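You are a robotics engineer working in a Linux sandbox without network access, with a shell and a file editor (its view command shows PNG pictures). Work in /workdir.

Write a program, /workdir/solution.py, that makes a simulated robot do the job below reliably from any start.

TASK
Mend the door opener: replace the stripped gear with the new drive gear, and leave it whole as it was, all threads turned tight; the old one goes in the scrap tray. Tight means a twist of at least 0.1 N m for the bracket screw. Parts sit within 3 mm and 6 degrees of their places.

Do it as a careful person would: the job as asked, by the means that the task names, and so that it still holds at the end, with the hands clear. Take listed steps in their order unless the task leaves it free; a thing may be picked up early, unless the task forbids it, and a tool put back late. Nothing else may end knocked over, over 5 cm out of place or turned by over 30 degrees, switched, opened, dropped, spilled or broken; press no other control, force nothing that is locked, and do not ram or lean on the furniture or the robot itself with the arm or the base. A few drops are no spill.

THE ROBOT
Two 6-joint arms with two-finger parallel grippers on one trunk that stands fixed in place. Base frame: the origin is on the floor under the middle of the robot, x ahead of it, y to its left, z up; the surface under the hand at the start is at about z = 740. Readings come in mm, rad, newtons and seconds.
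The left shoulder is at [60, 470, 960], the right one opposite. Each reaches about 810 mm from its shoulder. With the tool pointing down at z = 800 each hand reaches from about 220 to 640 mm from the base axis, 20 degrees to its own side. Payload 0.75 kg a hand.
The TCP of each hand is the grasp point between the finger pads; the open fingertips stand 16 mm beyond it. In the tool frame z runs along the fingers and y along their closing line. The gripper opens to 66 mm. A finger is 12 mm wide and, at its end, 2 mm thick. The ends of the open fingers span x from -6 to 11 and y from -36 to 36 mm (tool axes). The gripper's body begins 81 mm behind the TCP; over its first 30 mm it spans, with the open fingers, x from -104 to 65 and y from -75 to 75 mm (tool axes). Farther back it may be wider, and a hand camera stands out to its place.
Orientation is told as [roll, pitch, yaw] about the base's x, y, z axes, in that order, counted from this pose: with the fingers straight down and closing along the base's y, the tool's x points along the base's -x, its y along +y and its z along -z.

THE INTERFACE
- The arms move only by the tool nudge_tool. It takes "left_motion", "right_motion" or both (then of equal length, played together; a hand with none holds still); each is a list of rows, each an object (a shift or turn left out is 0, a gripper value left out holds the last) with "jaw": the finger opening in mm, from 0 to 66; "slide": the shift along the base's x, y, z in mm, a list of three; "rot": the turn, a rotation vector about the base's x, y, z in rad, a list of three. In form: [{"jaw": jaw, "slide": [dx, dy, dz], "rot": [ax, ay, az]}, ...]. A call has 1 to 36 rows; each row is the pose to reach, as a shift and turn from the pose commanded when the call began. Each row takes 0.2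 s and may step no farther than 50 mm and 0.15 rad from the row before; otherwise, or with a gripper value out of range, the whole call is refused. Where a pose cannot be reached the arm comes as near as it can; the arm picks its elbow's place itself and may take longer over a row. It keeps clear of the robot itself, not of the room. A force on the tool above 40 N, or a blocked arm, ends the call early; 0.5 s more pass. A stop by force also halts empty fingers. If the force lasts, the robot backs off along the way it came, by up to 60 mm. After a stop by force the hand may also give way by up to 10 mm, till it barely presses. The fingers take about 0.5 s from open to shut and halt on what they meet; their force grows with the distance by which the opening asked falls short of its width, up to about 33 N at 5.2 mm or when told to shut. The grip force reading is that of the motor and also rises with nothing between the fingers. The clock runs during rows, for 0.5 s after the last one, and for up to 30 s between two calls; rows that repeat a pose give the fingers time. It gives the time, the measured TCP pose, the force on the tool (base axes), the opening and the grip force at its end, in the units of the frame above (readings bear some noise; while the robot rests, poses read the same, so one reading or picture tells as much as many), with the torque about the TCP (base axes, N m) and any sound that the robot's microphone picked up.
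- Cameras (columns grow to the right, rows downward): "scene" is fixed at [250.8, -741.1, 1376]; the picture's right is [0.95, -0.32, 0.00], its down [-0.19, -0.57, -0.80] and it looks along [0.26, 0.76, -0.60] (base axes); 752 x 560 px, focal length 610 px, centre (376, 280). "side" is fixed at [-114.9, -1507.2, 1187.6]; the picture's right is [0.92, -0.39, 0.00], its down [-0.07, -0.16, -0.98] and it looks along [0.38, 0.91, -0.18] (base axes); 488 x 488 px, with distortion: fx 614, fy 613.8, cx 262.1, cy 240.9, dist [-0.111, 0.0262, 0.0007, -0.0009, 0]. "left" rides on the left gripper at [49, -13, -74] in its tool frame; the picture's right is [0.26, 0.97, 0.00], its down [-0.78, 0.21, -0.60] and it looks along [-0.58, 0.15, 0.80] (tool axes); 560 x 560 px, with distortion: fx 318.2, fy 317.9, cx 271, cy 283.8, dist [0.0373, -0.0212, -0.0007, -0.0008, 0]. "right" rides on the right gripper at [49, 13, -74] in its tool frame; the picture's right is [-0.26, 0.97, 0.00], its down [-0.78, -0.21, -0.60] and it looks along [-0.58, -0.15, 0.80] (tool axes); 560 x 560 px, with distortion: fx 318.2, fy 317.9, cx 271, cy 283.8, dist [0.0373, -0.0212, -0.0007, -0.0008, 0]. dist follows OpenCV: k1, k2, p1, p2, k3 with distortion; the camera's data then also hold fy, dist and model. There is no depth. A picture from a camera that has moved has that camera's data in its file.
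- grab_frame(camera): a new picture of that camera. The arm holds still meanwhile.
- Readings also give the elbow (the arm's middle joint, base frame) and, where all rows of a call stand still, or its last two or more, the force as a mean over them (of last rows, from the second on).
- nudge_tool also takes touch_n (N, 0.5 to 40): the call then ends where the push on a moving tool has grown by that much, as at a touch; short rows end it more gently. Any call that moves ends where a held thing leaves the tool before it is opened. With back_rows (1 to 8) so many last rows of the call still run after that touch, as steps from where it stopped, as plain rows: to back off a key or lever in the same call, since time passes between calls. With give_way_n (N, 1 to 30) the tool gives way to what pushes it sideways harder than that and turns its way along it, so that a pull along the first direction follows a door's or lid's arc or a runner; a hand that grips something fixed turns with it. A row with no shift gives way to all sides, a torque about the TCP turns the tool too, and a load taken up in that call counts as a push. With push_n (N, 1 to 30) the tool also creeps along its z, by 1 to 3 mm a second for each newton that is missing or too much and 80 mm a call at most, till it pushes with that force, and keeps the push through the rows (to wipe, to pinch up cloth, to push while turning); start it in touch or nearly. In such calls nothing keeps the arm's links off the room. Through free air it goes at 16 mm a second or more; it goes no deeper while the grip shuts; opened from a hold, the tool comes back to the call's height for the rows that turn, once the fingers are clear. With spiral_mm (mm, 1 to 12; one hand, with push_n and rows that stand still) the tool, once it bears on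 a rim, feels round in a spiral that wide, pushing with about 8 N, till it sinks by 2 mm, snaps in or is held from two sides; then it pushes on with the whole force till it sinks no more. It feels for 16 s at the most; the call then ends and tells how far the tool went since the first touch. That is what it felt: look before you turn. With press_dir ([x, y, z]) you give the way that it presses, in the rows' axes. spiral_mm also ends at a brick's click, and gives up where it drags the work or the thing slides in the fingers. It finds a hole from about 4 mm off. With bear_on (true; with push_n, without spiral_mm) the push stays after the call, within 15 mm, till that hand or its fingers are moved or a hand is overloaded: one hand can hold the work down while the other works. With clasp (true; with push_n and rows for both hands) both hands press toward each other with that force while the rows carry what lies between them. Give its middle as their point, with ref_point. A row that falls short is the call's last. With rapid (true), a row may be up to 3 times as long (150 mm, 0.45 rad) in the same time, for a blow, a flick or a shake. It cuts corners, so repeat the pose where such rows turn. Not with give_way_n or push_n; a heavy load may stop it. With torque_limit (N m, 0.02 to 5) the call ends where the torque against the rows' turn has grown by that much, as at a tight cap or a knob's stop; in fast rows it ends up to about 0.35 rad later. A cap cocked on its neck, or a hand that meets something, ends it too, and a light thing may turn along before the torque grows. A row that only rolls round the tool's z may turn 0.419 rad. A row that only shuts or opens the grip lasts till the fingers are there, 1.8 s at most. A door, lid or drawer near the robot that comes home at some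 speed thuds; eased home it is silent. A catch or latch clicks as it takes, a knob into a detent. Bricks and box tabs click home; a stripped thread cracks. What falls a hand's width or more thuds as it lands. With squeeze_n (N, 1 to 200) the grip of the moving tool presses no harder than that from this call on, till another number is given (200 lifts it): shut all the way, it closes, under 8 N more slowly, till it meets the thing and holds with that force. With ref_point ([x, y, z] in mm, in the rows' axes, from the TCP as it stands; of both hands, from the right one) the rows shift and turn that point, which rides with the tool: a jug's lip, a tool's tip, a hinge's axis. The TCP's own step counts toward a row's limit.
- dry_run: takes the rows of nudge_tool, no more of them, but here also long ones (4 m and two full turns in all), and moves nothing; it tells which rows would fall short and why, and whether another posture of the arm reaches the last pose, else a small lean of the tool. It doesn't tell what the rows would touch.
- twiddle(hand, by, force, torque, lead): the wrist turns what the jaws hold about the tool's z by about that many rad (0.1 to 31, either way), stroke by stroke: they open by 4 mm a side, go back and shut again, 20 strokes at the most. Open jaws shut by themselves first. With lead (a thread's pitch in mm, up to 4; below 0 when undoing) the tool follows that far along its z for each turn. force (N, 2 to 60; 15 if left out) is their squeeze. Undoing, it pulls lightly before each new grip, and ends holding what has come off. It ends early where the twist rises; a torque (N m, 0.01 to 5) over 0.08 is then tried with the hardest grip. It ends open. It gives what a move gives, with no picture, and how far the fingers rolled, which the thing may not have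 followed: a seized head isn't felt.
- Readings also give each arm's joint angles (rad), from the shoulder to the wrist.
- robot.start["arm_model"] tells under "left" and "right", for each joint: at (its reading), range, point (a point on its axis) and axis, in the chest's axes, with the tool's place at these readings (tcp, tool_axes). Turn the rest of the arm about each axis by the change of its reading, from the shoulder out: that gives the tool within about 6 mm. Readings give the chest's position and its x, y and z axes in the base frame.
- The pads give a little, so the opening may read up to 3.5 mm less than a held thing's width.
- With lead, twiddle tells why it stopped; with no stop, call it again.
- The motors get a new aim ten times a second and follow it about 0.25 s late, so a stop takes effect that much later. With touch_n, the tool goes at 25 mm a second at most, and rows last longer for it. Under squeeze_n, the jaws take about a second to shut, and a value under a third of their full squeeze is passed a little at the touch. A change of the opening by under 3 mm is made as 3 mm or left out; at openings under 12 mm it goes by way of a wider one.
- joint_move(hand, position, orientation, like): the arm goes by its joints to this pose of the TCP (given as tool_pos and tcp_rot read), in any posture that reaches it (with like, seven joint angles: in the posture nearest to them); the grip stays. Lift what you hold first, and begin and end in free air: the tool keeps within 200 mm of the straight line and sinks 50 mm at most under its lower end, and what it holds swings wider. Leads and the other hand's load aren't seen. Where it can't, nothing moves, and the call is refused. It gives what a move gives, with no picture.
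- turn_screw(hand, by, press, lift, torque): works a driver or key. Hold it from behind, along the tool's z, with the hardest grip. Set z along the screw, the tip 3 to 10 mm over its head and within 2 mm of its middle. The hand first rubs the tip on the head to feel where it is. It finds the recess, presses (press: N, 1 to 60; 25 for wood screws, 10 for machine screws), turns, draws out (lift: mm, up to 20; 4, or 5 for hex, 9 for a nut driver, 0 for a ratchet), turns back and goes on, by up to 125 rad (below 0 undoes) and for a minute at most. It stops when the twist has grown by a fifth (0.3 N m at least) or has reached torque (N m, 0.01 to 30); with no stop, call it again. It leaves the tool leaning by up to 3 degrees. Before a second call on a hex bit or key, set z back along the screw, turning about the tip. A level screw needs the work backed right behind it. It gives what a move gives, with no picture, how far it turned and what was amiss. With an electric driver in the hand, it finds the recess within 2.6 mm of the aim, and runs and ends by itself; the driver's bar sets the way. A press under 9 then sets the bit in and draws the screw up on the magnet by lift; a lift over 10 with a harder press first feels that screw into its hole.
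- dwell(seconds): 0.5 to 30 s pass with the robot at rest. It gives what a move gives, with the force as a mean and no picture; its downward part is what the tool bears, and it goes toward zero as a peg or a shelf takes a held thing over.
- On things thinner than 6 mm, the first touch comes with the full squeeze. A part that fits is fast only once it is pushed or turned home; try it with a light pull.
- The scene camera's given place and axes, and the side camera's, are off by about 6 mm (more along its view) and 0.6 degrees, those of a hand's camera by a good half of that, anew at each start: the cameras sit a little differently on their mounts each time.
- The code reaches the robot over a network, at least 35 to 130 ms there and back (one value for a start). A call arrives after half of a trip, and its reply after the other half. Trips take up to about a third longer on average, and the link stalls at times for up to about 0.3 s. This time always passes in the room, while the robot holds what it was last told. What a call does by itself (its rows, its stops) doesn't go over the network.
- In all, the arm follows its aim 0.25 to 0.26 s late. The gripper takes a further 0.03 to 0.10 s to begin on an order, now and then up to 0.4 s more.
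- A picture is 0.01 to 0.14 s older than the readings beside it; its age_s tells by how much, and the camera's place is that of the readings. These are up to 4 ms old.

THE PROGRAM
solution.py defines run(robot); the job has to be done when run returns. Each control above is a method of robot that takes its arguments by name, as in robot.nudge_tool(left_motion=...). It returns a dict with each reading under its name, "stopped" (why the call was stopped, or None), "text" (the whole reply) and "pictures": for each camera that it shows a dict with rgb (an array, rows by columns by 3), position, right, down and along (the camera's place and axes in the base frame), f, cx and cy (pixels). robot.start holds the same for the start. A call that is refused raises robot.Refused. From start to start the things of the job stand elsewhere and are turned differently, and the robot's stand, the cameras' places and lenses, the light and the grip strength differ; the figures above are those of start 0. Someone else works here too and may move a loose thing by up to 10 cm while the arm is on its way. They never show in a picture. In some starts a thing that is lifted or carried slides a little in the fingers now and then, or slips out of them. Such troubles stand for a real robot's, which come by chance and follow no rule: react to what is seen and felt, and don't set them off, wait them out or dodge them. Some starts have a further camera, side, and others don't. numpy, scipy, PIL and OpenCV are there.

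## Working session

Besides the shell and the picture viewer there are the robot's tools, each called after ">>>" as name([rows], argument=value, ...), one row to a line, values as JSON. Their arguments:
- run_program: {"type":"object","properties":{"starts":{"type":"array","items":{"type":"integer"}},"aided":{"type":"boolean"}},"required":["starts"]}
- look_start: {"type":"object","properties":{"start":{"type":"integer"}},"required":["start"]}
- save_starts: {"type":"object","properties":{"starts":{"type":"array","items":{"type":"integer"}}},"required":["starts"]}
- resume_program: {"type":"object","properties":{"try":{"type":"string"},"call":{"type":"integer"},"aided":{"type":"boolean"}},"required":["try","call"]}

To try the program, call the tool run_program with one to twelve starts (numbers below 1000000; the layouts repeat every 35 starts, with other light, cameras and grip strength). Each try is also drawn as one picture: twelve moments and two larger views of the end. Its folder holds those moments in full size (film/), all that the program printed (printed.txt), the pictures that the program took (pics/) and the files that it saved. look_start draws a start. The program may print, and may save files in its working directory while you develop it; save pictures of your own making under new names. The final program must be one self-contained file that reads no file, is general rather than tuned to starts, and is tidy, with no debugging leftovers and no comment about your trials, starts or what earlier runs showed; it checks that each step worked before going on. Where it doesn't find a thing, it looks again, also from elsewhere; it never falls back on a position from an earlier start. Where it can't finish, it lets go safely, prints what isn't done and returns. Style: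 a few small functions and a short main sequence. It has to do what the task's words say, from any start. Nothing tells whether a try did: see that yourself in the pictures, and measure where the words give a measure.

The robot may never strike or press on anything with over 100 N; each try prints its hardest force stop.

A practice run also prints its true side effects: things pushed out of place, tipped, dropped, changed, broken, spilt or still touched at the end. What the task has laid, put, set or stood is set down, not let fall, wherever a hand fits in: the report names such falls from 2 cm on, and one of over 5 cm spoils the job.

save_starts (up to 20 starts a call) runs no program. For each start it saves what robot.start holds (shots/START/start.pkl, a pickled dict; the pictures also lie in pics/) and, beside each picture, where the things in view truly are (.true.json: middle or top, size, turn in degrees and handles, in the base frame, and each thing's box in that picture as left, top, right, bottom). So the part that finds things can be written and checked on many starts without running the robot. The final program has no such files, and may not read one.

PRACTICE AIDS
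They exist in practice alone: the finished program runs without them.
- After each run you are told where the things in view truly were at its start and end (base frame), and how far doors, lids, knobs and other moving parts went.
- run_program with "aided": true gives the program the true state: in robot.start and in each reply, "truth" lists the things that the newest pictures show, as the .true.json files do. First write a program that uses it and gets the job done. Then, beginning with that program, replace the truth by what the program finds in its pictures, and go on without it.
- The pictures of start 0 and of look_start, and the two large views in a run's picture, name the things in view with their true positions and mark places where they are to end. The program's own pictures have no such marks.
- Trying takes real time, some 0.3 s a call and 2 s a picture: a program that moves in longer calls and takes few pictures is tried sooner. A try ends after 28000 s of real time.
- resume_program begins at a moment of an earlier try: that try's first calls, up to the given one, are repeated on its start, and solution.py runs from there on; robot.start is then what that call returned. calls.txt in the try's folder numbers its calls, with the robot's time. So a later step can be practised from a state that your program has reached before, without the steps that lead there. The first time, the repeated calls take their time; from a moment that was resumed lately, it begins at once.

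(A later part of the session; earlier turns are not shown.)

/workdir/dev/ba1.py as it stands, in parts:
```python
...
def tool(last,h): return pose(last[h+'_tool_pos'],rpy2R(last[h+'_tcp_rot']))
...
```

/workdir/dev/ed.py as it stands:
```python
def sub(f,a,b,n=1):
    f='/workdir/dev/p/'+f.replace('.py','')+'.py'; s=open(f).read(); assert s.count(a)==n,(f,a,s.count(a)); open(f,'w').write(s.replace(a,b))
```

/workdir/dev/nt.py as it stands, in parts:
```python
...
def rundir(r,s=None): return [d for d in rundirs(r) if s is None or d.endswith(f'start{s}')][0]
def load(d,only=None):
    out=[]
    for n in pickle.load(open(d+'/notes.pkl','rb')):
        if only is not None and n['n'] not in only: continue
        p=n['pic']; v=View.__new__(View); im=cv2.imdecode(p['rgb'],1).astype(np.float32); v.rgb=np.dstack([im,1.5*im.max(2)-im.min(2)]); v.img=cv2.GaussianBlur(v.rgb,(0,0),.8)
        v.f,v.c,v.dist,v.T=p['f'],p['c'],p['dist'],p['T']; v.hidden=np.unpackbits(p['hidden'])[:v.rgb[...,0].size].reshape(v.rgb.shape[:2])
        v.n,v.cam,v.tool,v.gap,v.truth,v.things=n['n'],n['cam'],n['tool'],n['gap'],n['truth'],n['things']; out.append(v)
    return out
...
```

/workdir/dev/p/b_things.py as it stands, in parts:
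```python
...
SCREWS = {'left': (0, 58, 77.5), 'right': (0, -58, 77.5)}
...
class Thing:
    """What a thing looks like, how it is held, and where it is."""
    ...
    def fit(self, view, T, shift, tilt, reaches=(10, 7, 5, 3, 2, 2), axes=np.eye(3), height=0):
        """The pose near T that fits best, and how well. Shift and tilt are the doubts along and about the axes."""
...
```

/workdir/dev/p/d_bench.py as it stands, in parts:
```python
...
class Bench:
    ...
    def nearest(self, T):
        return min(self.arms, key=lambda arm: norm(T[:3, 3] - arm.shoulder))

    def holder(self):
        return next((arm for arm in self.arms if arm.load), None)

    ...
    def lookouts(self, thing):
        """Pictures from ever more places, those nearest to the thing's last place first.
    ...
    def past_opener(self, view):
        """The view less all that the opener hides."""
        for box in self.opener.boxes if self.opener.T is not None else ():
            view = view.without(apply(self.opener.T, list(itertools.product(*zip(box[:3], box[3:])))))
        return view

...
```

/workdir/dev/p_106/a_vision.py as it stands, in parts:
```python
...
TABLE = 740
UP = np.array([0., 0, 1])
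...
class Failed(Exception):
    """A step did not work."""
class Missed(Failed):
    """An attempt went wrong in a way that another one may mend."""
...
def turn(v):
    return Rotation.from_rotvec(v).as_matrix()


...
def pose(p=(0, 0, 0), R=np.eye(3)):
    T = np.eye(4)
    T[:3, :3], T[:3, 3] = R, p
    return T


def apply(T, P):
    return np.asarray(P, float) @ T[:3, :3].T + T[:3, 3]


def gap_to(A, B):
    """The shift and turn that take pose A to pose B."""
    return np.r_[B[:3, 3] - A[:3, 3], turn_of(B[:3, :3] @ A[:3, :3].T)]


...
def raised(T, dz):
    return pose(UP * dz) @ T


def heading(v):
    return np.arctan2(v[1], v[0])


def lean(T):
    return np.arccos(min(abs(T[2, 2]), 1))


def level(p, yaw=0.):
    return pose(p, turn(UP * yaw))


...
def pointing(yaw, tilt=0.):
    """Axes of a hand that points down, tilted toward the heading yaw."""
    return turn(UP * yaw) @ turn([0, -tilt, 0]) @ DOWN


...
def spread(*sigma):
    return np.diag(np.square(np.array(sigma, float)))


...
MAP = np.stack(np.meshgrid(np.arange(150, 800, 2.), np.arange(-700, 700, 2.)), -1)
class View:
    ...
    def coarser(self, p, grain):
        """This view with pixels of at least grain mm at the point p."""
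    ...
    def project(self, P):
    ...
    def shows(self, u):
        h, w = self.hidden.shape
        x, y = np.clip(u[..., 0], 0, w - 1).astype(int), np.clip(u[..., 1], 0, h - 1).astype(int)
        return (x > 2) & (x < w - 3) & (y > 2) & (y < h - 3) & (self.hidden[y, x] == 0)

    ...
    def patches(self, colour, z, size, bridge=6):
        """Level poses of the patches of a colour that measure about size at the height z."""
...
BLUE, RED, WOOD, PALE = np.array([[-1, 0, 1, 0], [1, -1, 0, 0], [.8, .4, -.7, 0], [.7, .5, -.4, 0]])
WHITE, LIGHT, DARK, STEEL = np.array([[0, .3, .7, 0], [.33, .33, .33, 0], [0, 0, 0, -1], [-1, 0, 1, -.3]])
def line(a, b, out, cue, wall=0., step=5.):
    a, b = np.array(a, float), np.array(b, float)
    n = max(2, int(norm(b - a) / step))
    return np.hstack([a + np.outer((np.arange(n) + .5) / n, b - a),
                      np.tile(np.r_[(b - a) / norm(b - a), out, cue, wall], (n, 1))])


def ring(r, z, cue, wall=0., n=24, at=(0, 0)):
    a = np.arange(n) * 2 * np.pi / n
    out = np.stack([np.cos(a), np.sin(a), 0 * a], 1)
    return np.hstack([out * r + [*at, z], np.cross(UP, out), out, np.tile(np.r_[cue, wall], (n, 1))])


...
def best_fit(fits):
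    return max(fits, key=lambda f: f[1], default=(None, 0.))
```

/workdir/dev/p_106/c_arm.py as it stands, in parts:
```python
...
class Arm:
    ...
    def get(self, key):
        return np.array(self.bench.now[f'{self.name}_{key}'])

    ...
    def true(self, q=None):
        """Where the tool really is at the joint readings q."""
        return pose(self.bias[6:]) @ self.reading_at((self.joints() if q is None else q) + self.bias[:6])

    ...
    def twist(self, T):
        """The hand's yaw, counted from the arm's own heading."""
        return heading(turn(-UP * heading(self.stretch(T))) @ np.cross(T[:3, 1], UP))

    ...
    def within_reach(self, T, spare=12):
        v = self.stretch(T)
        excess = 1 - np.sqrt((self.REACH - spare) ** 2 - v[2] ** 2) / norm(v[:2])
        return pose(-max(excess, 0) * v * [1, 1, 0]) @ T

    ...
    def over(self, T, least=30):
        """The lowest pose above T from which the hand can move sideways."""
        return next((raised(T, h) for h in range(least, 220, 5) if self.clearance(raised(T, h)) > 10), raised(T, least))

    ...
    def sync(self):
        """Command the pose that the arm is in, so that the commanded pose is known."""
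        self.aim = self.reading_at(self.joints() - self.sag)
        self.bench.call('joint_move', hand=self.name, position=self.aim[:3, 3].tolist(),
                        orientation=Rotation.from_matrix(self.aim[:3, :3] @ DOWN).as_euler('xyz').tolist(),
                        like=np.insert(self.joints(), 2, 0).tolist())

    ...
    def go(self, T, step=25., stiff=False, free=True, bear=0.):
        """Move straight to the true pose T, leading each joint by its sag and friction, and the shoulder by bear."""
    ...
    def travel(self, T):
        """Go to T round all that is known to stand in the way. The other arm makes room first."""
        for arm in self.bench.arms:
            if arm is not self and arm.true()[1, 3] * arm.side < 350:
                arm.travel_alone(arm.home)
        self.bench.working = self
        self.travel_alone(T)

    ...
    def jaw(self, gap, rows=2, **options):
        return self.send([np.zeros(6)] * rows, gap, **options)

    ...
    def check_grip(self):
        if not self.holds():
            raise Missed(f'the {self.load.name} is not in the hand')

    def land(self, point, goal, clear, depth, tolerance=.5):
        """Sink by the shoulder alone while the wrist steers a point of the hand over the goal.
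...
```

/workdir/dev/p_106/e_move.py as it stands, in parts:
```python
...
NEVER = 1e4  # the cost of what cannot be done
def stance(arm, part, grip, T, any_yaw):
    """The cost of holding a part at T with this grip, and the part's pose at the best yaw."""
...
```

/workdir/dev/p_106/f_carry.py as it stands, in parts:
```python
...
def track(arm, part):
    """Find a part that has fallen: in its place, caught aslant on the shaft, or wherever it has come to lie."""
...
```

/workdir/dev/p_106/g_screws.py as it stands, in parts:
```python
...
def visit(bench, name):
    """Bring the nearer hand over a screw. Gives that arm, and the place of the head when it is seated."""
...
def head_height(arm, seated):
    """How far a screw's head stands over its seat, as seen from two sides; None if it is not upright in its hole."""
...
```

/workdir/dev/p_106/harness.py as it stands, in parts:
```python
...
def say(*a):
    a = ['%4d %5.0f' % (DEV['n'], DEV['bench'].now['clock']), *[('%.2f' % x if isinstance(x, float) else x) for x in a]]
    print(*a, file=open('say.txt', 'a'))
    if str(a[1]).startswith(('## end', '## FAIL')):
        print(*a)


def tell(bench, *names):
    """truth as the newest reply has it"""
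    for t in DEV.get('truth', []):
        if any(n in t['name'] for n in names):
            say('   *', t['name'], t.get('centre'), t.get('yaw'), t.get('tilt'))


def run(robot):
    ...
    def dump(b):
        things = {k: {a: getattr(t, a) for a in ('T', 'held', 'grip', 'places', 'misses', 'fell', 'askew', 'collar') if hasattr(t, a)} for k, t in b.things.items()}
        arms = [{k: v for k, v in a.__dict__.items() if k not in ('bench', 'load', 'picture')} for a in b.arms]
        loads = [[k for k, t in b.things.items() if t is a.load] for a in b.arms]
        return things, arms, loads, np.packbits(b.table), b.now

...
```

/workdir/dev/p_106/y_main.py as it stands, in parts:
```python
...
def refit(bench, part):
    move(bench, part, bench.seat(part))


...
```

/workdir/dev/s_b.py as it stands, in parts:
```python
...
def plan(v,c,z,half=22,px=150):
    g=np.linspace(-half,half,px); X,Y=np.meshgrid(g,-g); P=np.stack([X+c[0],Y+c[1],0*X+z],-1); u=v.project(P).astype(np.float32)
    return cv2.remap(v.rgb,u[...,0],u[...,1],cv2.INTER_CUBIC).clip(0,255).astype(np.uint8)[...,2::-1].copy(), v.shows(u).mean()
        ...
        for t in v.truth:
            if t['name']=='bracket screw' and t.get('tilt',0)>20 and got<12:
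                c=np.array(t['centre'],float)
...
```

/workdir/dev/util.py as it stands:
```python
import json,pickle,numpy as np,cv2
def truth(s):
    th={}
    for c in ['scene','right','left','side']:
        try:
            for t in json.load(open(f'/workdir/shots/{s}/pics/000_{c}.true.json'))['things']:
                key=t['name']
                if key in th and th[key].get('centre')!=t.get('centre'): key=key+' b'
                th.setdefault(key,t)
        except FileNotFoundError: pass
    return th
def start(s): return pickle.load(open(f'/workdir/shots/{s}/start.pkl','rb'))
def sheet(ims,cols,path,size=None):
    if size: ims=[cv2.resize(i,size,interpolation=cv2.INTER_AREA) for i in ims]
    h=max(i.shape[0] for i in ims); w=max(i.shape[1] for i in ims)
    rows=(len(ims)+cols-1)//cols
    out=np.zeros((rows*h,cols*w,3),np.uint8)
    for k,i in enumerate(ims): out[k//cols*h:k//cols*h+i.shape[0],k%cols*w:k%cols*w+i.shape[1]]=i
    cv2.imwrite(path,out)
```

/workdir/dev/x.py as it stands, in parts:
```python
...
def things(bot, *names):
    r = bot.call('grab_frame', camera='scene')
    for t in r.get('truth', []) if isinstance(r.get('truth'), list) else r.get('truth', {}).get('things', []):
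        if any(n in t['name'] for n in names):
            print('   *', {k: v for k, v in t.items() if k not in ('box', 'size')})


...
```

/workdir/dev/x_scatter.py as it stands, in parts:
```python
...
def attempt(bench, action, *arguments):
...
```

View /workdir/dev/a.png

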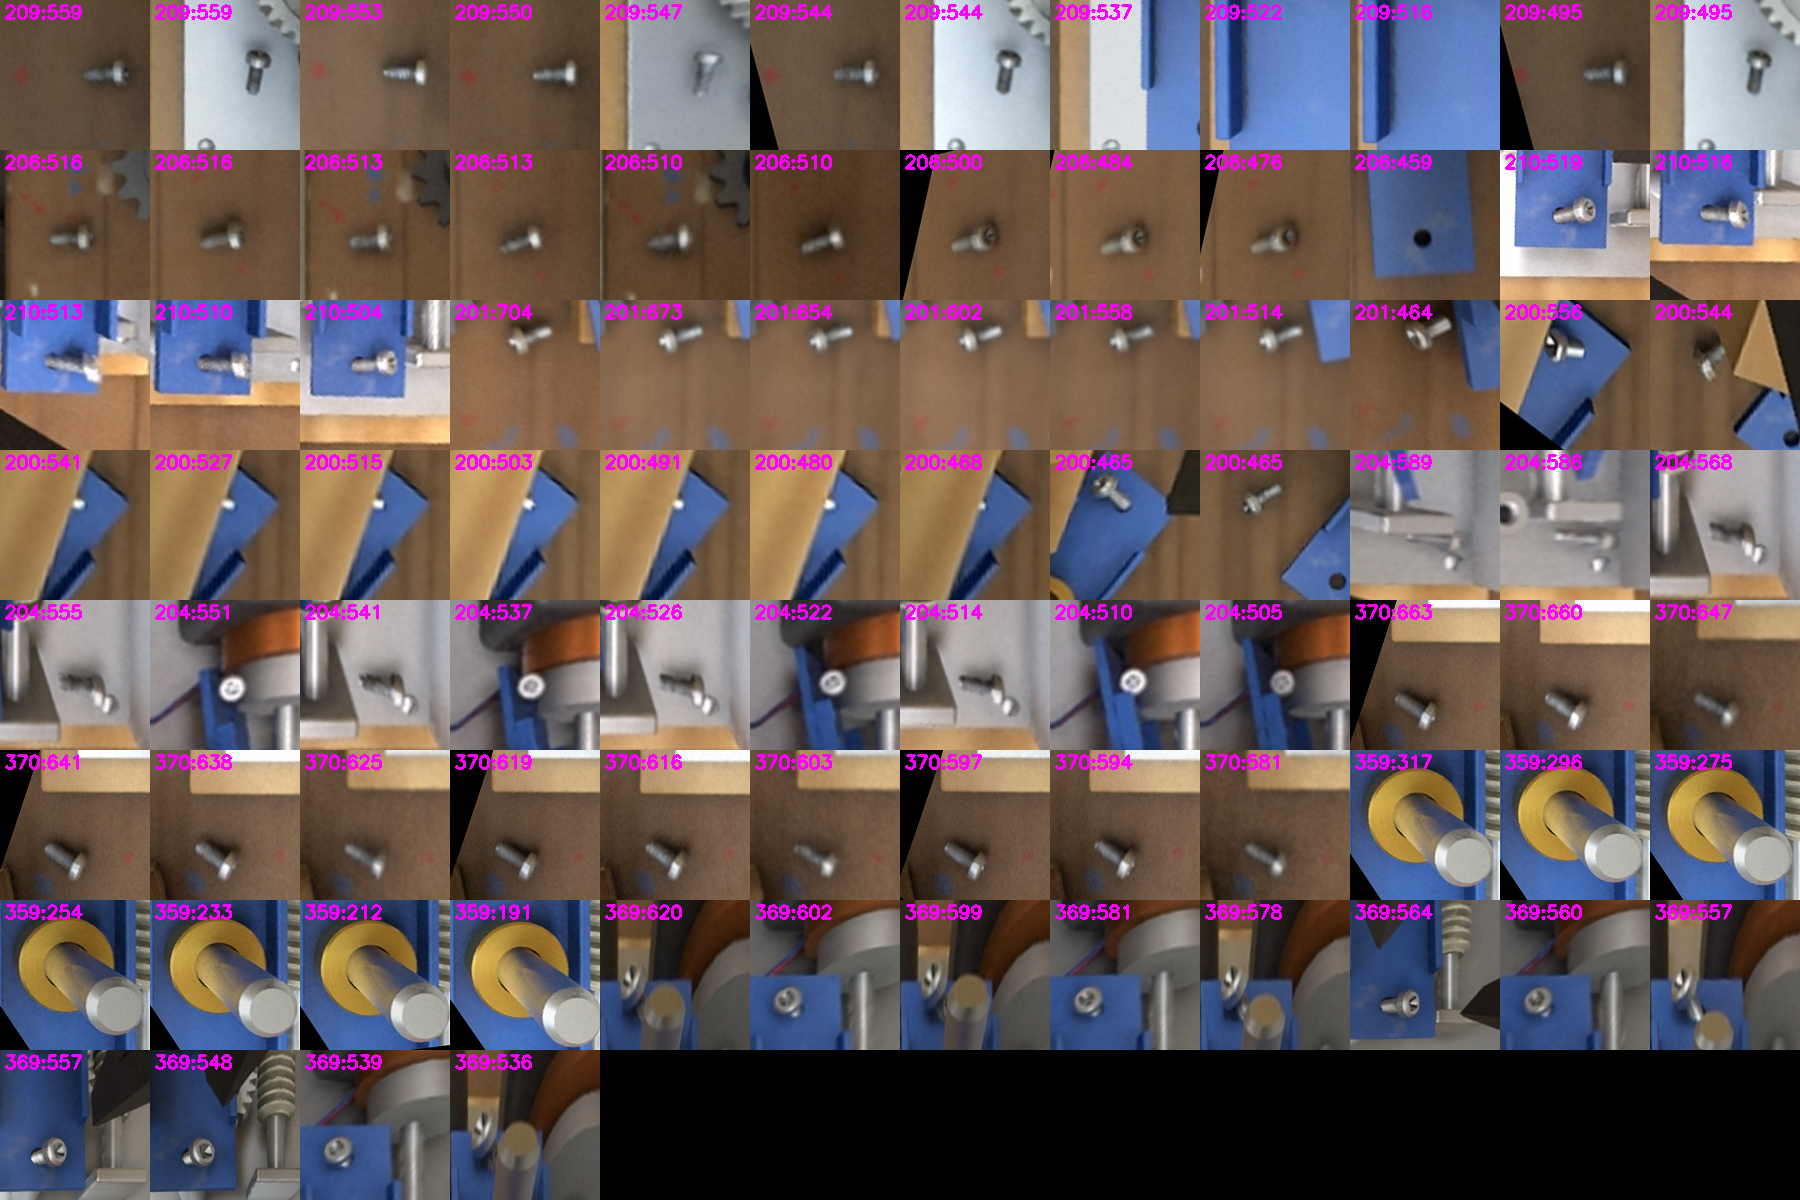

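```bash
cd /workdir/dev; cat > xs.py <<'E'
LENGTH, LYING = 18, 1.36


def speck(r, g, b):
    rgb = np.dstack([r, g, b])
    around = cv2.medianBlur(rgb.astype(np.uint8), 19) + 20.
    return cv2.dilate(((abs(rgb + 20 - around) / around).max(2) > .2).astype(np.uint8), np.ones((2, 2)))


def screw_outline(eye, cue):
    """A screw's outline, with its tip at the origin, as seen from the point eye in its x-z plane."""
    head = ring(5.4, 18, cue, 4.5, 20) if eye[2] > 16 else ring(5.4, 13.5, cue, -4.5, 20)
    sides = [line((0, s * r, a), (0, s * r, b), (0, s, 0), cue, step=1.2)
             for s in (-1, 1) for r, a, b in ((3, 1, 12), (5.4, 13.5, 18))]
    return np.vstack([head, *sides, line((0, -2, 0), (0, 2, 0), (0, 0, -1), cue, step=1.2)])


def fit_screw(view, T, shift, tilt, cues):
    view, eye = view.coarser(T[:3, 3], .6), apply(inv(T), view.T[:3, 3])
    axes = np.kron(np.eye(2), turn(UP * heading(T[:, 2])))
    doubt, T = axes @ spread(shift, shift, .5, .001, tilt, .3) @ axes.T, T @ level((0, 0, 0), heading(eye))
    return best_fit(fit(view, screw_outline(eye, cue), T, apply(T, UP * 9), doubt, reaches=(5, 4, 3, 2, 2)) for cue in cues)[:2]


def tipped(p, yaw, slope):
    return level(p, yaw) @ pose(R=turn([0, slope, 0]))
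E
cat > s_c.py <<'E'
from nt import *
import time
exec(open('xs.py').read())
ims=[]
for r,s,k in ((114,209,6),(114,206,6),(114,201,6),(114,200,6),(114,202,6),(114,204,6),(80,370,4)):
    V=[v for v in load(rundir(r,s))[-12:] if v.cam!='scene' and v.truth and v.tool[2,3]>915][-k:]
    for v in V:
        t0=time.time(); out=[]
        tr=[np.array(t['centre'],float) for t in v.truth if t['name']=='bracket screw' and t.get('tilt',0)>70]
        O=v.things['opener'][0]
        for z,cues in ((TABLE,[STEEL]),(TABLE+18,[-LIGHT])):
            for P in v.patches(speck,z+4,(14,21),4):
                q=apply(inv(O),P[:3,3]); on=-60<q[0]<105 and -90<q[1]<200
                if on!=(z>TABLE): continue
                T,g=best_fit(fit_screw(v,tipped(P[:3,3],a,LYING)@pose(-9*UP),4,.02,cues) for a in np.arange(8)*np.pi/4)
                c=apply(T,UP*9); ok=any(norm((c-t)[:2])<25 for t in tr)
                out.append((round(g,2),'T' if ok else 'f',z-TABLE))
        out.sort(reverse=True)
        print(s,v.n,round(v.tool[2,3]),'true',[(int(t[2]),bool(v.shows(v.project(t)))) for t in tr],len(out),' '.join(f'{g}{o}{z}' for g,o,z in out[:7]),f'{time.time()-t0:.1f}s')
E
python3 s_c.py
```

```text
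209 544 1028 true [(744, True), (763, True)] 14 0.66T0 0.52f0 0.49T18 0.45f0 0.39f0 0.38f0 0.36f18 1.3s
209 547 928 true [(744, True), (763, True)] 15 0.66T0 0.53f0 0.49f0 0.47f0 0.43f0 0.4f0 0.24f0 1.2s
209 550 930 true [(744, True), (763, True)] 19 0.63T0 0.5f0 0.49f18 0.49f0 0.43f0 0.42f0 0.35f0 1.8s
209 553 933 true [(744, True), (763, True)] 15 0.55f0 0.45f0 0.38T0 0.37f0 0.36f0 0.35f0 0.33f0 1.4s
209 556 929 true [(744, False), (763, False)] 7 0.6f0 0.56f0 0.32f18 0.31f18 0.29f0 0.23f0 0.0f0 0.7s
209 559 928 true [(744, True), (763, True)] 17 0.57f0 0.53T0 0.51T18 0.49f0 0.38f0 0.37f18 0.36f0 1.8s
206 507 1027 true [(744, False), (744, True)] 18 1.0f18 0.57f0 0.45f0 0.38f0 0.37f0 0.34f18 0.33f0 1.7s
206 510 927 true [(744, True), (744, True)] 32 0.5f0 0.49T0 0.47f18 0.44f0 0.44f0 0.43f18 0.41T0 2.9s
206 513 931 true [(744, True), (744, True)] 19 0.7T0 0.66T0 0.49f0 0.46f0 0.46T0 0.44f0 0.42f0 1.8s
206 516 933 true [(744, True), (744, True)] 20 0.53f0 0.53T0 0.42T0 0.42T0 0.41f0 0.36f0 0.35f0 1.8s
206 519 928 true [(744, False)] 7 0.6f0 0.55f0 0.44f18 0.4f0 0.31f0 0.3f18 0.0f0 0.7s
206 522 927 true [(744, False), (744, True)] 12 0.53f0 0.4f0 0.31f0 0.31f0 0.3f0 0.29f0 0.28f18 1.2s
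201 698 1025 true [(744, True)] 25 0.68f0 0.66f0 0.62f18 0.62f18 0.56f18 0.54f0 0.51f18 2.4s
201 701 927 true [(744, False)] 28 0.57f0 0.56f0 0.54f18 0.51f18 0.51f0 0.5f0 0.47f0 3.1s
201 704 929 true [(744, True)] 20 0.87f0 0.53f18 0.51T0 0.5f0 0.48f18 0.43f18 0.42f0 2.0s
201 707 933 true [(744, False)] 15 0.54f0 0.53f0 0.4f0 0.32f0 0.32f0 0.31f0 0.29f0 1.6s
201 710 926 true [(744, False)] 8 0.47f0 0.39f18 0.32f18 0.31f0 0.28f0 0.2f0 0.0f0 0.9s
201 713 928 true [(744, True)] 13 0.48f18 0.45f0 0.43f18 0.38f0 0.36T0 0.35f0 0.35f0 1.3s
200 541 1022 true [(744, False)] 19 0.66f0 0.58f18 0.54f0 0.49f0 0.46f18 0.42f0 0.4f0 1.9s
200 544 932 true [(744, True)] 19 0.91f18 0.67f18 0.54f0 0.49f0 0.48f0 0.31f18 0.31f0 2.0s
200 547 923 true [(744, False)] 18 0.6f18 0.58f18 0.53f0 0.5f0 0.49f0 0.49f0 0.47f0 1.9s
200 550 923 true [(744, False)] 11 0.42f0 0.39f18 0.38f0 0.36f0 0.34f0 0.25f0 0.06f0 1.2s
200 553 925 true [(744, False)] 12 0.8f0 0.53f18 0.5f18 0.39f0 0.34f0 0.19f0 0.0f0 1.2s
200 556 931 true [(744, False)] 16 0.63f18 0.44f0 0.35f18 0.32f18 0.3f0 0.29f18 0.28f0 1.6s
202 672 1022 true [(746, False)] 13 0.84f0 0.58f0 0.49f0 0.45f18 0.4f0 0.35f0 0.27f0 1.2s
202 675 932 true [(746, False)] 18 0.63f0 0.59f0 0.58f0 0.48f0 0.36f0 0.35f0 0.33f0 1.8s
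202 678 923 true [(746, False)] 18 0.55f18 0.55f18 0.55f0 0.54f18 0.54f0 0.53f0 0.43f0 1.6s
202 681 925 true [(746, False)] 27 0.81f0 0.6f18 0.58f18 0.48f18 0.46f0 0.42f18 0.42f0 2.5s
202 684 925 true [(746, False)] 7 0.43f0 0.33f18 0.3f0 0.13f0 0.0f18 0.0f0 0.0f0 0.7s
202 687 930 true [(746, False)] 12 0.5f0 0.43f18 0.42f0 0.41f0 0.37f0 0.31f0 0.19f18 1.1s
204 583 1025 true [(763, False)] 10 0.52f18 0.45f0 0.38f18 0.36f0 0.35f0 0.35f0 0.27f0 1.0s
204 586 926 true [(763, True)] 23 0.68f0 0.65f0 0.55f0 0.52f18 0.49f0 0.48f18 0.48f0 2.1s
204 589 929 true [(763, True)] 14 0.67f0 0.51f0 0.5f0 0.44f0 0.43f0 0.42f0 0.42f0 1.3s
204 592 934 true [(763, False)] 13 0.58f0 0.58f0 0.5f0 0.48f0 0.36f0 0.35f0 0.26f0 1.2s
204 595 927 true [(763, True)] 4 0.62f0 0.0f0 0.0f0 0.0f0 0.4s
204 598 927 true [(763, False)] 18 0.65f0 0.48f18 0.45f0 0.43f0 0.35f0 0.32f0 0.32f0 1.7s
370 625 1028 true [(744, False), (744, True)] 21 0.65T0 0.63f18 0.55f18 0.55f0 0.49f18 0.47f0 0.41f0 1.9s
370 647 1028 true [(744, False), (744, True)] 19 0.69T0 0.57f0 0.52f0 0.47f18 0.42f0 0.41f0 0.4f0 1.7s
```

```bash
cd /workdir/dev; cat > s_c.py <<'E'
from nt import *
import time
exec(open('xs.py').read())
def shape(yaw):
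    g=np.stack(np.meshgrid(*2*[np.arange(-15.75,18,.5)-1]),-1)@turn(UP*yaw)[:2,:2]
    m=(abs(g[...,0])<9)&(abs(g[...,1])<np.where(g[...,0]>4,5.5,3.2))
    return cv2.resize(cv2.GaussianBlur(m.astype(np.float32),(0,0),2),None,fx=.25,fy=.25,interpolation=cv2.INTER_AREA)
yaws=np.arange(16)*np.pi/8
def specks(view,z,mode):
    r,g,b=view.plan(z)
    d=[a-cv2.medianBlur(a.astype(np.uint8),19) for a in (128+250*(r-b)/(r+b+20),60*np.log(1+g/4))]
    odd={0:np.minimum(np.hypot(d[0],d[1]),30),1:np.minimum(abs(d[0]),30),2:np.minimum(np.hypot(d[0],.5*d[1]),30),3:np.minimum(np.hypot(d[0],.5*d[1]),20)}[mode].astype(np.float32)
    odd+=3*np.random.default_rng(0).standard_normal(odd.shape).astype(np.float32)
    S=np.array([cv2.matchTemplate(odd,shape(a),cv2.TM_CCOEFF_NORMED) for a in yaws])
    top=S.max(0)
    for i,j in np.argwhere((top==cv2.dilate(top,np.ones((9,9))))&(top>.45)):
        yield top[i,j],np.r_[MAP[i+8,j+8],z],yaws[S[:,i,j].argmax()]
if __name__=='__main__':
  for r,s,k in ((114,209,6),(114,206,6),(114,201,6),(114,200,6),(114,204,6),(80,370,4)):
    V=[v for v in load(rundir(r,s))[-12:] if v.cam!='scene' and v.truth and v.tool[2,3]>915][-k:]
    for v in V:
      tr=[np.array(t['centre'],float) for t in v.truth if t['name']=='bracket screw' and t.get('tilt',0)>70]
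      O=v.things['opener'][0]
      if not any(v.shows(v.project(t)) for t in tr): continue
      print(s,v.n,round(v.tool[2,3]),'true',[int(t[2]) for t in tr if v.shows(v.project(t))],end=' ')
      for mode in (0,2,3):
        out=[]
        for z in (TABLE,TABLE+18):
            for g,c,a in specks(v,z+4,mode):
                q=apply(inv(O),c); on=-60<q[0]<105 and -90<q[1]<200
                if on!=(z>TABLE): continue
                ok=any(norm((c-t)[:2])<28 for t in tr)
                out.append((round(float(g)*100),f'T({np.degrees(a):.0f})' if ok else 'f','p' if z>TABLE else ''))
        out.sort(reverse=True)
        print('|',' '.join(f'{g}{o}{z}' for g,o,z in out[:4]),end=' ')
      print()
E
python3 s_c.py
```

```text
209 544 1028 true [744, 763] | 84T(0) 79T(90)p 75f 75f | 85T(0) 77fp 75f 75f | 78T(0) 75T(90)p 71f 71f 
209 547 928 true [744, 763] | 83f 78f 77f 75f | 84f 84f 79f 76fp | 80f 73f 71f 70f 
209 550 930 true [744, 763] | 86f 84T(0) 78f 77f | 88f 86T(0) 78f 78f | 84f 78T(0) 75f 74f 
209 553 933 true [744, 763] | 83f 82T(158) 78f 72f | 85f 85T(0) 84f 74f | 80f 75T(0) 74f 68f 
209 559 928 true [744, 763] | 84T(0) 74f 72f 71f | 85T(0) 76fp 76f 75f | 79T(0) 69f 68f 68f 
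206 507 1027 true [744] | 77f 74f 73f 73f | 80f 76f 75fp 75f | 71f 70f 69f 68f 
206 510 927 true [744, 744] | 85f 79T(22) 78f 76f | 86f 86T(22) 82f 78T(0) | 81f 75T(22) 74f 73f 
206 513 931 true [744, 744] | 85f 82T(22) 79T(0) 78f | 86f 85T(22) 80f 80f | 80f 76T(22) 75f 75f 
206 516 933 true [744, 744] | 83f 79T(0) 76f 74T(0) | 85f 84T(0) 83f 82T(0) | 80f 72T(0) 71fp 71f 
206 522 927 true [744] | 74f 72f 70f 69fp | 76f 75fp 75f 74f | 71f 70f 67f 65f 
201 698 1025 true [744] | 83f 74f 72f 71f | 84f 74f 74f 72fp | 77f 71f 68f 65f 
201 704 929 true [744] | 84f 81f 80T(45) 79f | 87T(202) 86f 80f 79f | 79f 77T(202) 75f 74f 
201 713 928 true [744] | 82f 81f 78T(45) 76f | 85T(202) 83f 81f 79f | 77f 74f 74f 74T(45) 
200 544 932 true [744] | 88f 83f 80f 77f | 89f 83f 83f 81f | 82f 80f 74f 74f 
204 586 926 true [763] | 85f 79f 76f 75f | 87f 82f 81f 77f | 83f 73f 72f 71f 
204 589 929 true [763] | 85f 78f 73f 73f | 87f 80f 79f 75f | 82f 72f 69f 68f 
204 595 927 true [763] | 71f 67f 66f 64f | 75f 73f 72f 69f | 68f 64f 63f 62f 
370 625 1028 true [744] | 73f 70f 68fp 68fp | 76fp 76f 74f 72fp | 67f 66f 65fp 64f 
370 647 1028 true [744] | 74f 70f 67fp 67f | 76f 75fp 74f 70fp | 67f 64fp 64f 63f 
```

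```bash
cd /workdir/dev; cat > s_d.py <<'E'
from s_c import *
def plan(v,c,z,half=22,px=110):
    g=np.linspace(-half,half,px); X,Y=np.meshgrid(g,-g); P=np.stack([X+c[0],Y+c[1],0*X+z],-1); u=v.project(P).astype(np.float32)
    return cv2.remap(v.rgb,u[...,0],u[...,1],cv2.INTER_CUBIC).clip(0,255).astype(np.uint8)[...,2::-1].copy()
ims=[]
for r,s,k in ((114,209,6),(114,206,6),(114,201,6),(114,200,6),(114,204,6),(80,370,4)):
    V=[v for v in load(rundir(r,s))[-12:] if v.cam!='scene' and v.truth and v.tool[2,3]>915][-k:]
    for v in V:
        tr=[np.array(t['centre'],float) for t in v.truth if t['name']=='bracket screw' and t.get('tilt',0)>70]
        O=v.things['opener'][0]
        if not any(v.shows(v.project(t)) for t in tr): continue
        out=[]
        for z,cues in ((TABLE,[STEEL]),(TABLE+18,[-LIGHT])):
            for g,c,a in specks(v,z+4,2):
                q=apply(inv(O),c); on=-60<q[0]<105 and -90<q[1]<200
                if on!=(z>TABLE) or g<.65: continue
                T,e=fit_screw(v,tipped(c,a,LYING)@pose(-9*UP),2,.02,cues)
                out.append((g+.3*e,g,e,c))
        out.sort(key=lambda o:-o[0])
        for _,g,e,c in (out*8)[:8]:
            im=plan(v,c,c[2]); cv2.putText(im,f'{g*100:.0f} {e*100:.0f}',(2,12),0,.45,(0,255,0),1); ims.append(im)
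sheet(ims,16,'/workdir/dev/a.png')
E
python3 s_d.py
```

```text
(no output)
```

View /workdir/dev/a.png

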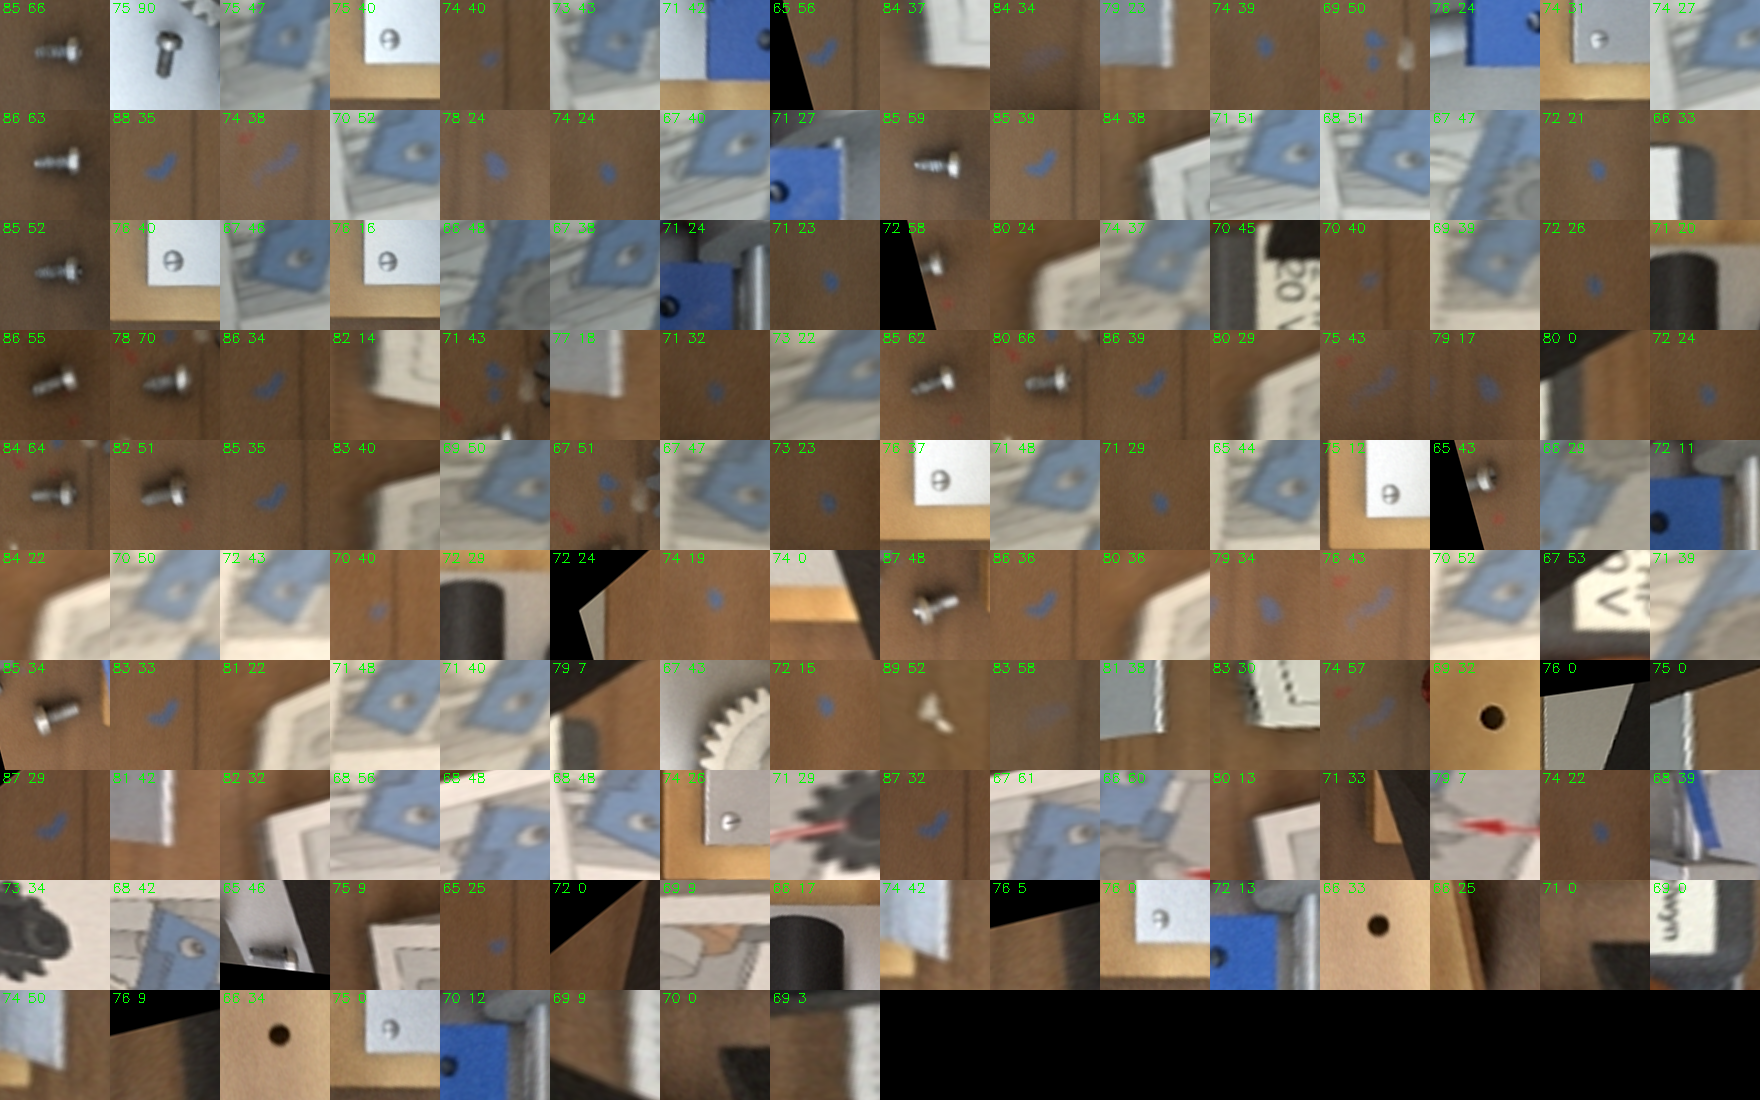

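```bash
cd /workdir/dev; cat > p/fz_fallen.py <<'E'
# ---------------------------------------------------------------- a screw that has fallen over
# A screw's frame has its origin at the tip, and z toward the head.

NIP, NECK, LYING, STEEPEST = np.array([3.8, 0, 13]), UP * 15.7, 1.36, .7


def tipped(p, yaw, slope, length=0):
    """The pose of a screw that leans toward the heading yaw, with p that far up its axis."""
    return level(p, yaw) @ pose(R=turn([0, slope, 0])) @ pose(-UP * length)


def fit_screw(view, T, shift):
    """The pose of a leaning screw that fits best near T, and how well."""
    def outline(cue):
        sides = [line((0, s * r, low), (0, s * r, high), (0, s, 0), cue, step=1.2)
                 for s in (-1, 1) for r, low, high in ((3, 1, 12), (5.4, 13.5, 18))]
        return np.vstack([ring(5.4, 18, cue, 4.5, 20) if eye[2] > NECK[2] else ring(5.4, 13.5, cue, -4.5, 20), *sides])

    eye, axes = apply(inv(T), view.T[:3, 3]), np.kron(np.eye(2), turn(UP * heading(T[:, 2])))
    doubt = axes @ spread(shift, shift, .5, .001, .03 if lean(T) > 1.3 else .15, .3) @ axes.T
    T, good, _ = best_fit(fit(view.coarser(T[:3, 3], .6), outline(cue), T @ level((0, 0, 0), heading(eye)),
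                              apply(T, NECK), doubt, reaches=(5, 4, 3, 2, 2)) for cue in (-BLUE, STEEL))
    return tipped(T[:3, 3], heading(T[:, 2]), lean(T)), good


def specks(view):
    """Poses of whatever stands out from the table in about the shape of a lying screw."""
    def shape(yaw):
        x, y = np.moveaxis(np.dstack(np.meshgrid(*2 * [np.arange(-16.75, 17, .5)])) @ turn(UP * yaw)[:2, :2], -1, 0)
        mask = np.float32((abs(x) < 9) & (abs(y) < np.where(x > 4, 5.5, 3.2)))
        return cv2.resize(cv2.GaussianBlur(mask, (0, 0), 2), (17, 17), interpolation=cv2.INTER_AREA)

    (r, g, b), yaws = view.plan(TABLE + 4), np.arange(16) * np.pi / 8
    tint, light = (a - cv2.medianBlur(a.astype(np.uint8), 19) for a in (100 + 150 * (r - b) / (r + b + 20), g))
    odd = np.float32(np.clip(np.hypot(tint, 18 * light / (g + 4)), 3, 18))
    scores = np.array([cv2.matchTemplate(odd, shape(yaw), cv2.TM_CCOEFF_NORMED) for yaw in yaws])
    best = scores.max(0)
    return [tipped([*MAP[i + 8, j + 8], TABLE + 4], yaws[scores[:, i, j].argmax()], LYING, 9)
            for i, j in np.argwhere((best == cv2.dilate(best, np.ones((9, 9)))) & (best > .7))]


def look_at_screw(arm, p, yaw):
    """A close view of the point p, with the hand facing the heading yaw as nearly as the wrist lets it."""
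    ahead = heading(p - arm.shoulder)
    yaw = ahead + np.clip((yaw - ahead + np.pi) % (2 * np.pi) - np.pi, -1.7, 1.7)
    arm.jaw(50, 1)
    arm.travel(arm.within_reach(arm.over(pose(p, pointing(yaw)), 50)))
    return arm.view()


def find_screw(bench, hole):
    """The pose of a screw that leans in this hole or lies on the table, if there is one."""
    view = look_at_screw(bench.nearest(pose(hole)), hole, 0)
    T, good = best_fit(fit_screw(view, tipped(hole, yaw, slope, length), 3) for yaw in np.arange(12) * np.pi / 6
                       for slope, length in ((0, 7), (.65, 5), (1.15, 1)))
    say('at hole', apply(T, NECK) - hole, np.degrees([heading(T[:, 2]), lean(T)]), good); tell(bench, 'bracket screw')  #D
    if good > .6:
        return T
    for view in bench.lookouts(bench.screw):
        T, good = best_fit(fit_screw(view, guess, 3) for guess in specks(bench.past_opener(view)))
        say('speck', None if T is None else apply(T, NECK), good)  #D
        if good > .45:
            view = look_at_screw(bench.nearest(T), T[:3, 3], heading(-T[:, 2]))
            T, good = best_fit(fit_screw(view, guess, 3) for guess in specks(view) if norm((guess - T)[:3, 3]) < 50)
            say('closer', None if T is None else (apply(T, NECK), np.degrees([heading(T[:, 2]), lean(T)])), good); tell(bench, 'bracket screw')  #D
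            if good > .6:
                return T


def nip(side, angle):
    """The hand's pose in the frame of a screw whose head it pinches at that angle to the shank."""
    return pose(NECK, pointing(np.pi * (side < 0), side * angle)) @ pose(-NIP)


def take_screw(bench, T, hole):
    """Pinch the head so that the screw can be brought to the hole as nearly upright as may be."""
    screw, ways = bench.screw, []
    for arm, side, angle in itertools.product(bench.arms, (1, -1), np.arange(0, LYING + .3, .1)):
        upright = nip(side, min(angle, STEEPEST))
        cost, end = stance(arm, screw, upright, level(hole), True)
        cost += stance(arm, screw, nip(side, angle), T, False)[0] + 120 * max(angle - STEEPEST, 0)
        ways.append((cost, arm, nip(side, angle), end @ upright))
    cost, arm, screw.grip, screw.hand = min(ways, key=first)
    say('screw trip', cost, arm.name, 'angle', np.degrees(lean(screw.grip)), 'tilts', np.degrees([lean(T @ screw.grip), lean(screw.hand)]), 'twists', arm.twist(T @ screw.grip), arm.twist(screw.hand))  #D
    if cost >= NEVER:
        raise Failed('a screw has fallen out of reach')
    arm.jaw(24, 1)
    for height, shift in ((45, 6), (20, 2)):
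        arm.travel(raised(T @ screw.grip, height))
        T, good = fit_screw(arm.view(), T, shift)
        say('screw', apply(T, NECK), np.degrees([heading(T[:, 2]), lean(T)]), good); tell(bench, 'bracket screw')  #D
    arm.go(raised(T @ screw.grip, 14))
    arm.land(NIP, apply(T, NECK), 7, 1, .8)
    arm.jaw(0, 3, squeeze_n=SQUEEZE)
    say('pinched', gap_to(T @ screw.grip, arm.true())[:3], np.degrees(gap_to(T @ screw.grip, arm.true())[3:]), arm.get('finger_gap'), arm.get('ft_force'))  #D
    arm.load, screw.held = screw, inv(arm.true()) @ T
    screw.held[1, 3] = 0
    arm.go(raised(arm.true(), 25), 8, free=False)
    arm.check_grip()


def stand_screw(bench, name):
    """Pick up a fallen screw, set its tip in the hole, and bring its head over that."""
    hole = apply(bench.opener.T, SCREWS[name]) - UP * 2
    if not bench.holder():
        T = find_screw(bench, hole)
        if T is None or lean(T) < .3:
            return
        take_screw(bench, T, hole)
    arm, tip, hand = bench.holder(), bench.screw.held[:3, 3], bench.screw.hand
    arm.travel(pose(hole + UP * 16 - apply(hand, tip)) @ hand)
    arm.view(of_load=True); tell(bench, 'bracket screw')  #D
    arm.land(tip, hole, 3, 5)
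    arm.view(of_load=True); tell(bench, 'bracket screw')  #D
    arm.land(NIP, hole + UP * 10, 2, 0, 1.5)
    arm.view(of_load=True); tell(bench, 'bracket screw')  #D
    arm.jaw(21)
    arm.load = None
    arm.go(raised(arm.true(), 25), free=False)
    arm.view(); tell(bench, 'bracket screw')  #D


SQUEEZE = 8
E
cat > e_.py <<'E'
from ed import sub
sub('b_things', """        old=Thing('stripped gear'""", """        screw=Thing('screw', (11, 11, 18), None, steel, (0, 0, 0), width=10.8),
        old=Thing('stripped gear'""")
sub('f_carry', """        else:
            track(arm, part)
""", """        elif part is not bench.screw:
            track(arm, part)
""")
sub('g_screws', """        if height is None:
            raise Missed(f'the {name} screw is not in its hole')
""", """        if height is None:
            attempt(bench, stand_screw, name)
            raise Missed(f'the {name} screw was not upright in its hole')
""")
sub('y_main', '''    """Seat the bracket, and again if a screw has tipped over instead of finding its post."""
    refit(bench, bench.bracket)
    for name in SCREWS:
        if head_height(*visit(bench, name)) is None:
            raise Missed(f'the {name} screw is not in its hole')
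''', '''    """Seat the bracket, and once more if a screw has tipped over instead of finding its post."""
    refit(bench, bench.bracket)
    if any(head_height(*visit(bench, name)) is None for name in SCREWS):
        refit(bench, bench.bracket)
''')
E
python3 e_.py; cat > x_stand.py <<'E'
def extra(bench):
    for arm in bench.arms:
        arm.sync()
    for name in ('right', 'left'):
        for k in range(4):
            height = head_height(*visit(bench, name))
            say('## height', name, height)
            if height is not None:
                break
            attempt(bench, stand_screw, name)
E
sed -i "s/'fell', 'askew', 'collar')/'fell', 'askew', 'collar', 'hand')/" p/harness.py
python3 mp.py from=111:1072:9 last=9 x=x_stand; grep -c . ../runs/107_start1072/calls.txt
```

```text
resume 111_start1072 call 529
993
```

>>> resume_program(try="107_start1072", call=539, aided=true)

```text
start 1072: the program ran to its end; ended at 921 s after 29 calls; force stops 0; side effects: none; picture: runs/115_start1072/film.png
truly, at the start (base frame, mm): new drive gear middle [487.0, 181.0, 755.0], turned -106.0 degrees; bearing bracket middle [450.0, -140.0, 818.0], turned -90.0 degrees; chain sprocket middle [450.0, -140.0, 833.0], turned -90.0 degrees; bracket screw middle [450.0, -82.0, 811.0], turned -90.0 degrees; bracket screw middle [450.0, -198.0, 811.0], turned -90.0 degrees; shaft cap middle [450.0, -140.0, 851.0], turned -90.0 degrees; stripped gear middle [450.0, -140.0, 789.0], turned -90.0 degrees; scrap tray inside top [562.0, -351.0, 744.0], turned -17.0 degrees; cross screwdriver middle [384.0, -501.0, 848.0], turned -78.0 degrees; screw block middle [349.0, -447.0, 775.0], turned -60.0 degrees; scrap tray middle [562.0, -351.0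, 754.0], turned -107.0 degrees
truly, at the end (base frame, mm): new drive gear middle [450.0, -140.0, 789.0], turned 164.0 degrees; bearing bracket middle [450.0, -140.0, 818.0], turned -90.0 degrees; chain sprocket middle [294.0, -77.0, 748.0], turned -80.0 degrees; bracket screw middle [445.0, -82.0, 819.0], turned -91.0 degrees; bracket screw middle [456.0, -198.0, 819.0], turned -105.0 degrees; shaft cap middle [330.0, -138.0, 748.0], turned -79.0 degrees; stripped gear middle [567.0, -348.0, 759.0], turned -75.0 degrees; scrap tray inside top [562.0, -351.0, 744.0], turned -17.0 degrees; scrap tray middle [562.0, -351.0, 754.0], turned -107.0 degrees; screw block middle [349.0, -447.0, 775.0], turned -60.0 degrees; cross screwdriver middle [384.0, -501.0, 848.0], turned -78.0 degrees; leaflet middle [798.0, -128.0, 873.0], turned -102.0 degrees
 529   889 ## end 9 cpu 0.44
NameError: name 'stand_screw' is not defined
 558   920 ## FAILED in 9
```

```bash
cd /workdir/dev; mv p/fz_fallen.py p/g_tipped.py; python3 mp.py from=111:1072:9 last=9 x=x_stand
```

```text
resume 111_start1072 call 529
```

>>> resume_program(try="107_start1072", call=539, aided=true)

```text
start 1072: the program ran to its end; ended at 1287 s after 305 calls; force stops 0; side effects: none; picture: runs/116_start1072/film.png
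truly, at the start (base frame, mm): new drive gear middle [487.0, 181.0, 755.0], turned -106.0 degrees; bearing bracket middle [450.0, -140.0, 818.0], turned -90.0 degrees; chain sprocket middle [450.0, -140.0, 833.0], turned -90.0 degrees; bracket screw middle [450.0, -82.0, 811.0], turned -90.0 degrees; bracket screw middle [450.0, -198.0, 811.0], turned -90.0 degrees; shaft cap middle [450.0, -140.0, 851.0], turned -90.0 degrees; stripped gear middle [450.0, -140.0, 789.0], turned -90.0 degrees; scrap tray inside top [562.0, -351.0, 744.0], turned -17.0 degrees; cross screwdriver middle [384.0, -501.0, 848.0], turned -78.0 degrees; screw block middle [349.0, -447.0, 775.0], turned -60.0 degrees; scrap tray middle [562.0, -351.0, 754.0], turned -107.0 degrees
truly, at the end (base frame, mm): new drive gear middle [450.0, -140.0, 789.0], turned 164.0 degrees; bearing bracket middle [450.0, -140.0, 818.0], turned -89.0 degrees; chain sprocket middle [294.0, -77.0, 748.0], turned -80.0 degrees; bracket screw middle [450.0, -82.0, 817.0], turned 42.0 degrees; bracket screw middle [450.0, -198.0, 817.0], turned -33.0 degrees; shaft cap middle [330.0, -138.0, 748.0], turned -79.0 degrees; stripped gear middle [567.0, -348.0, 759.0], turned -75.0 degrees; scrap tray inside top [562.0, -351.0, 744.0], turned -17.0 degrees; scrap tray middle [562.0, -351.0, 754.0], turned -107.0 degrees; leaflet middle [798.0, -128.0, 873.0], turned -102.0 degrees; screw block middle [349.0, -447.0, 775.0], turned -60.0 degrees; cross screwdriver middle [384.0, -501.0, 848.0], turned -78.0 degrees
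 529   889 ## end 9 cpu 0.27
```

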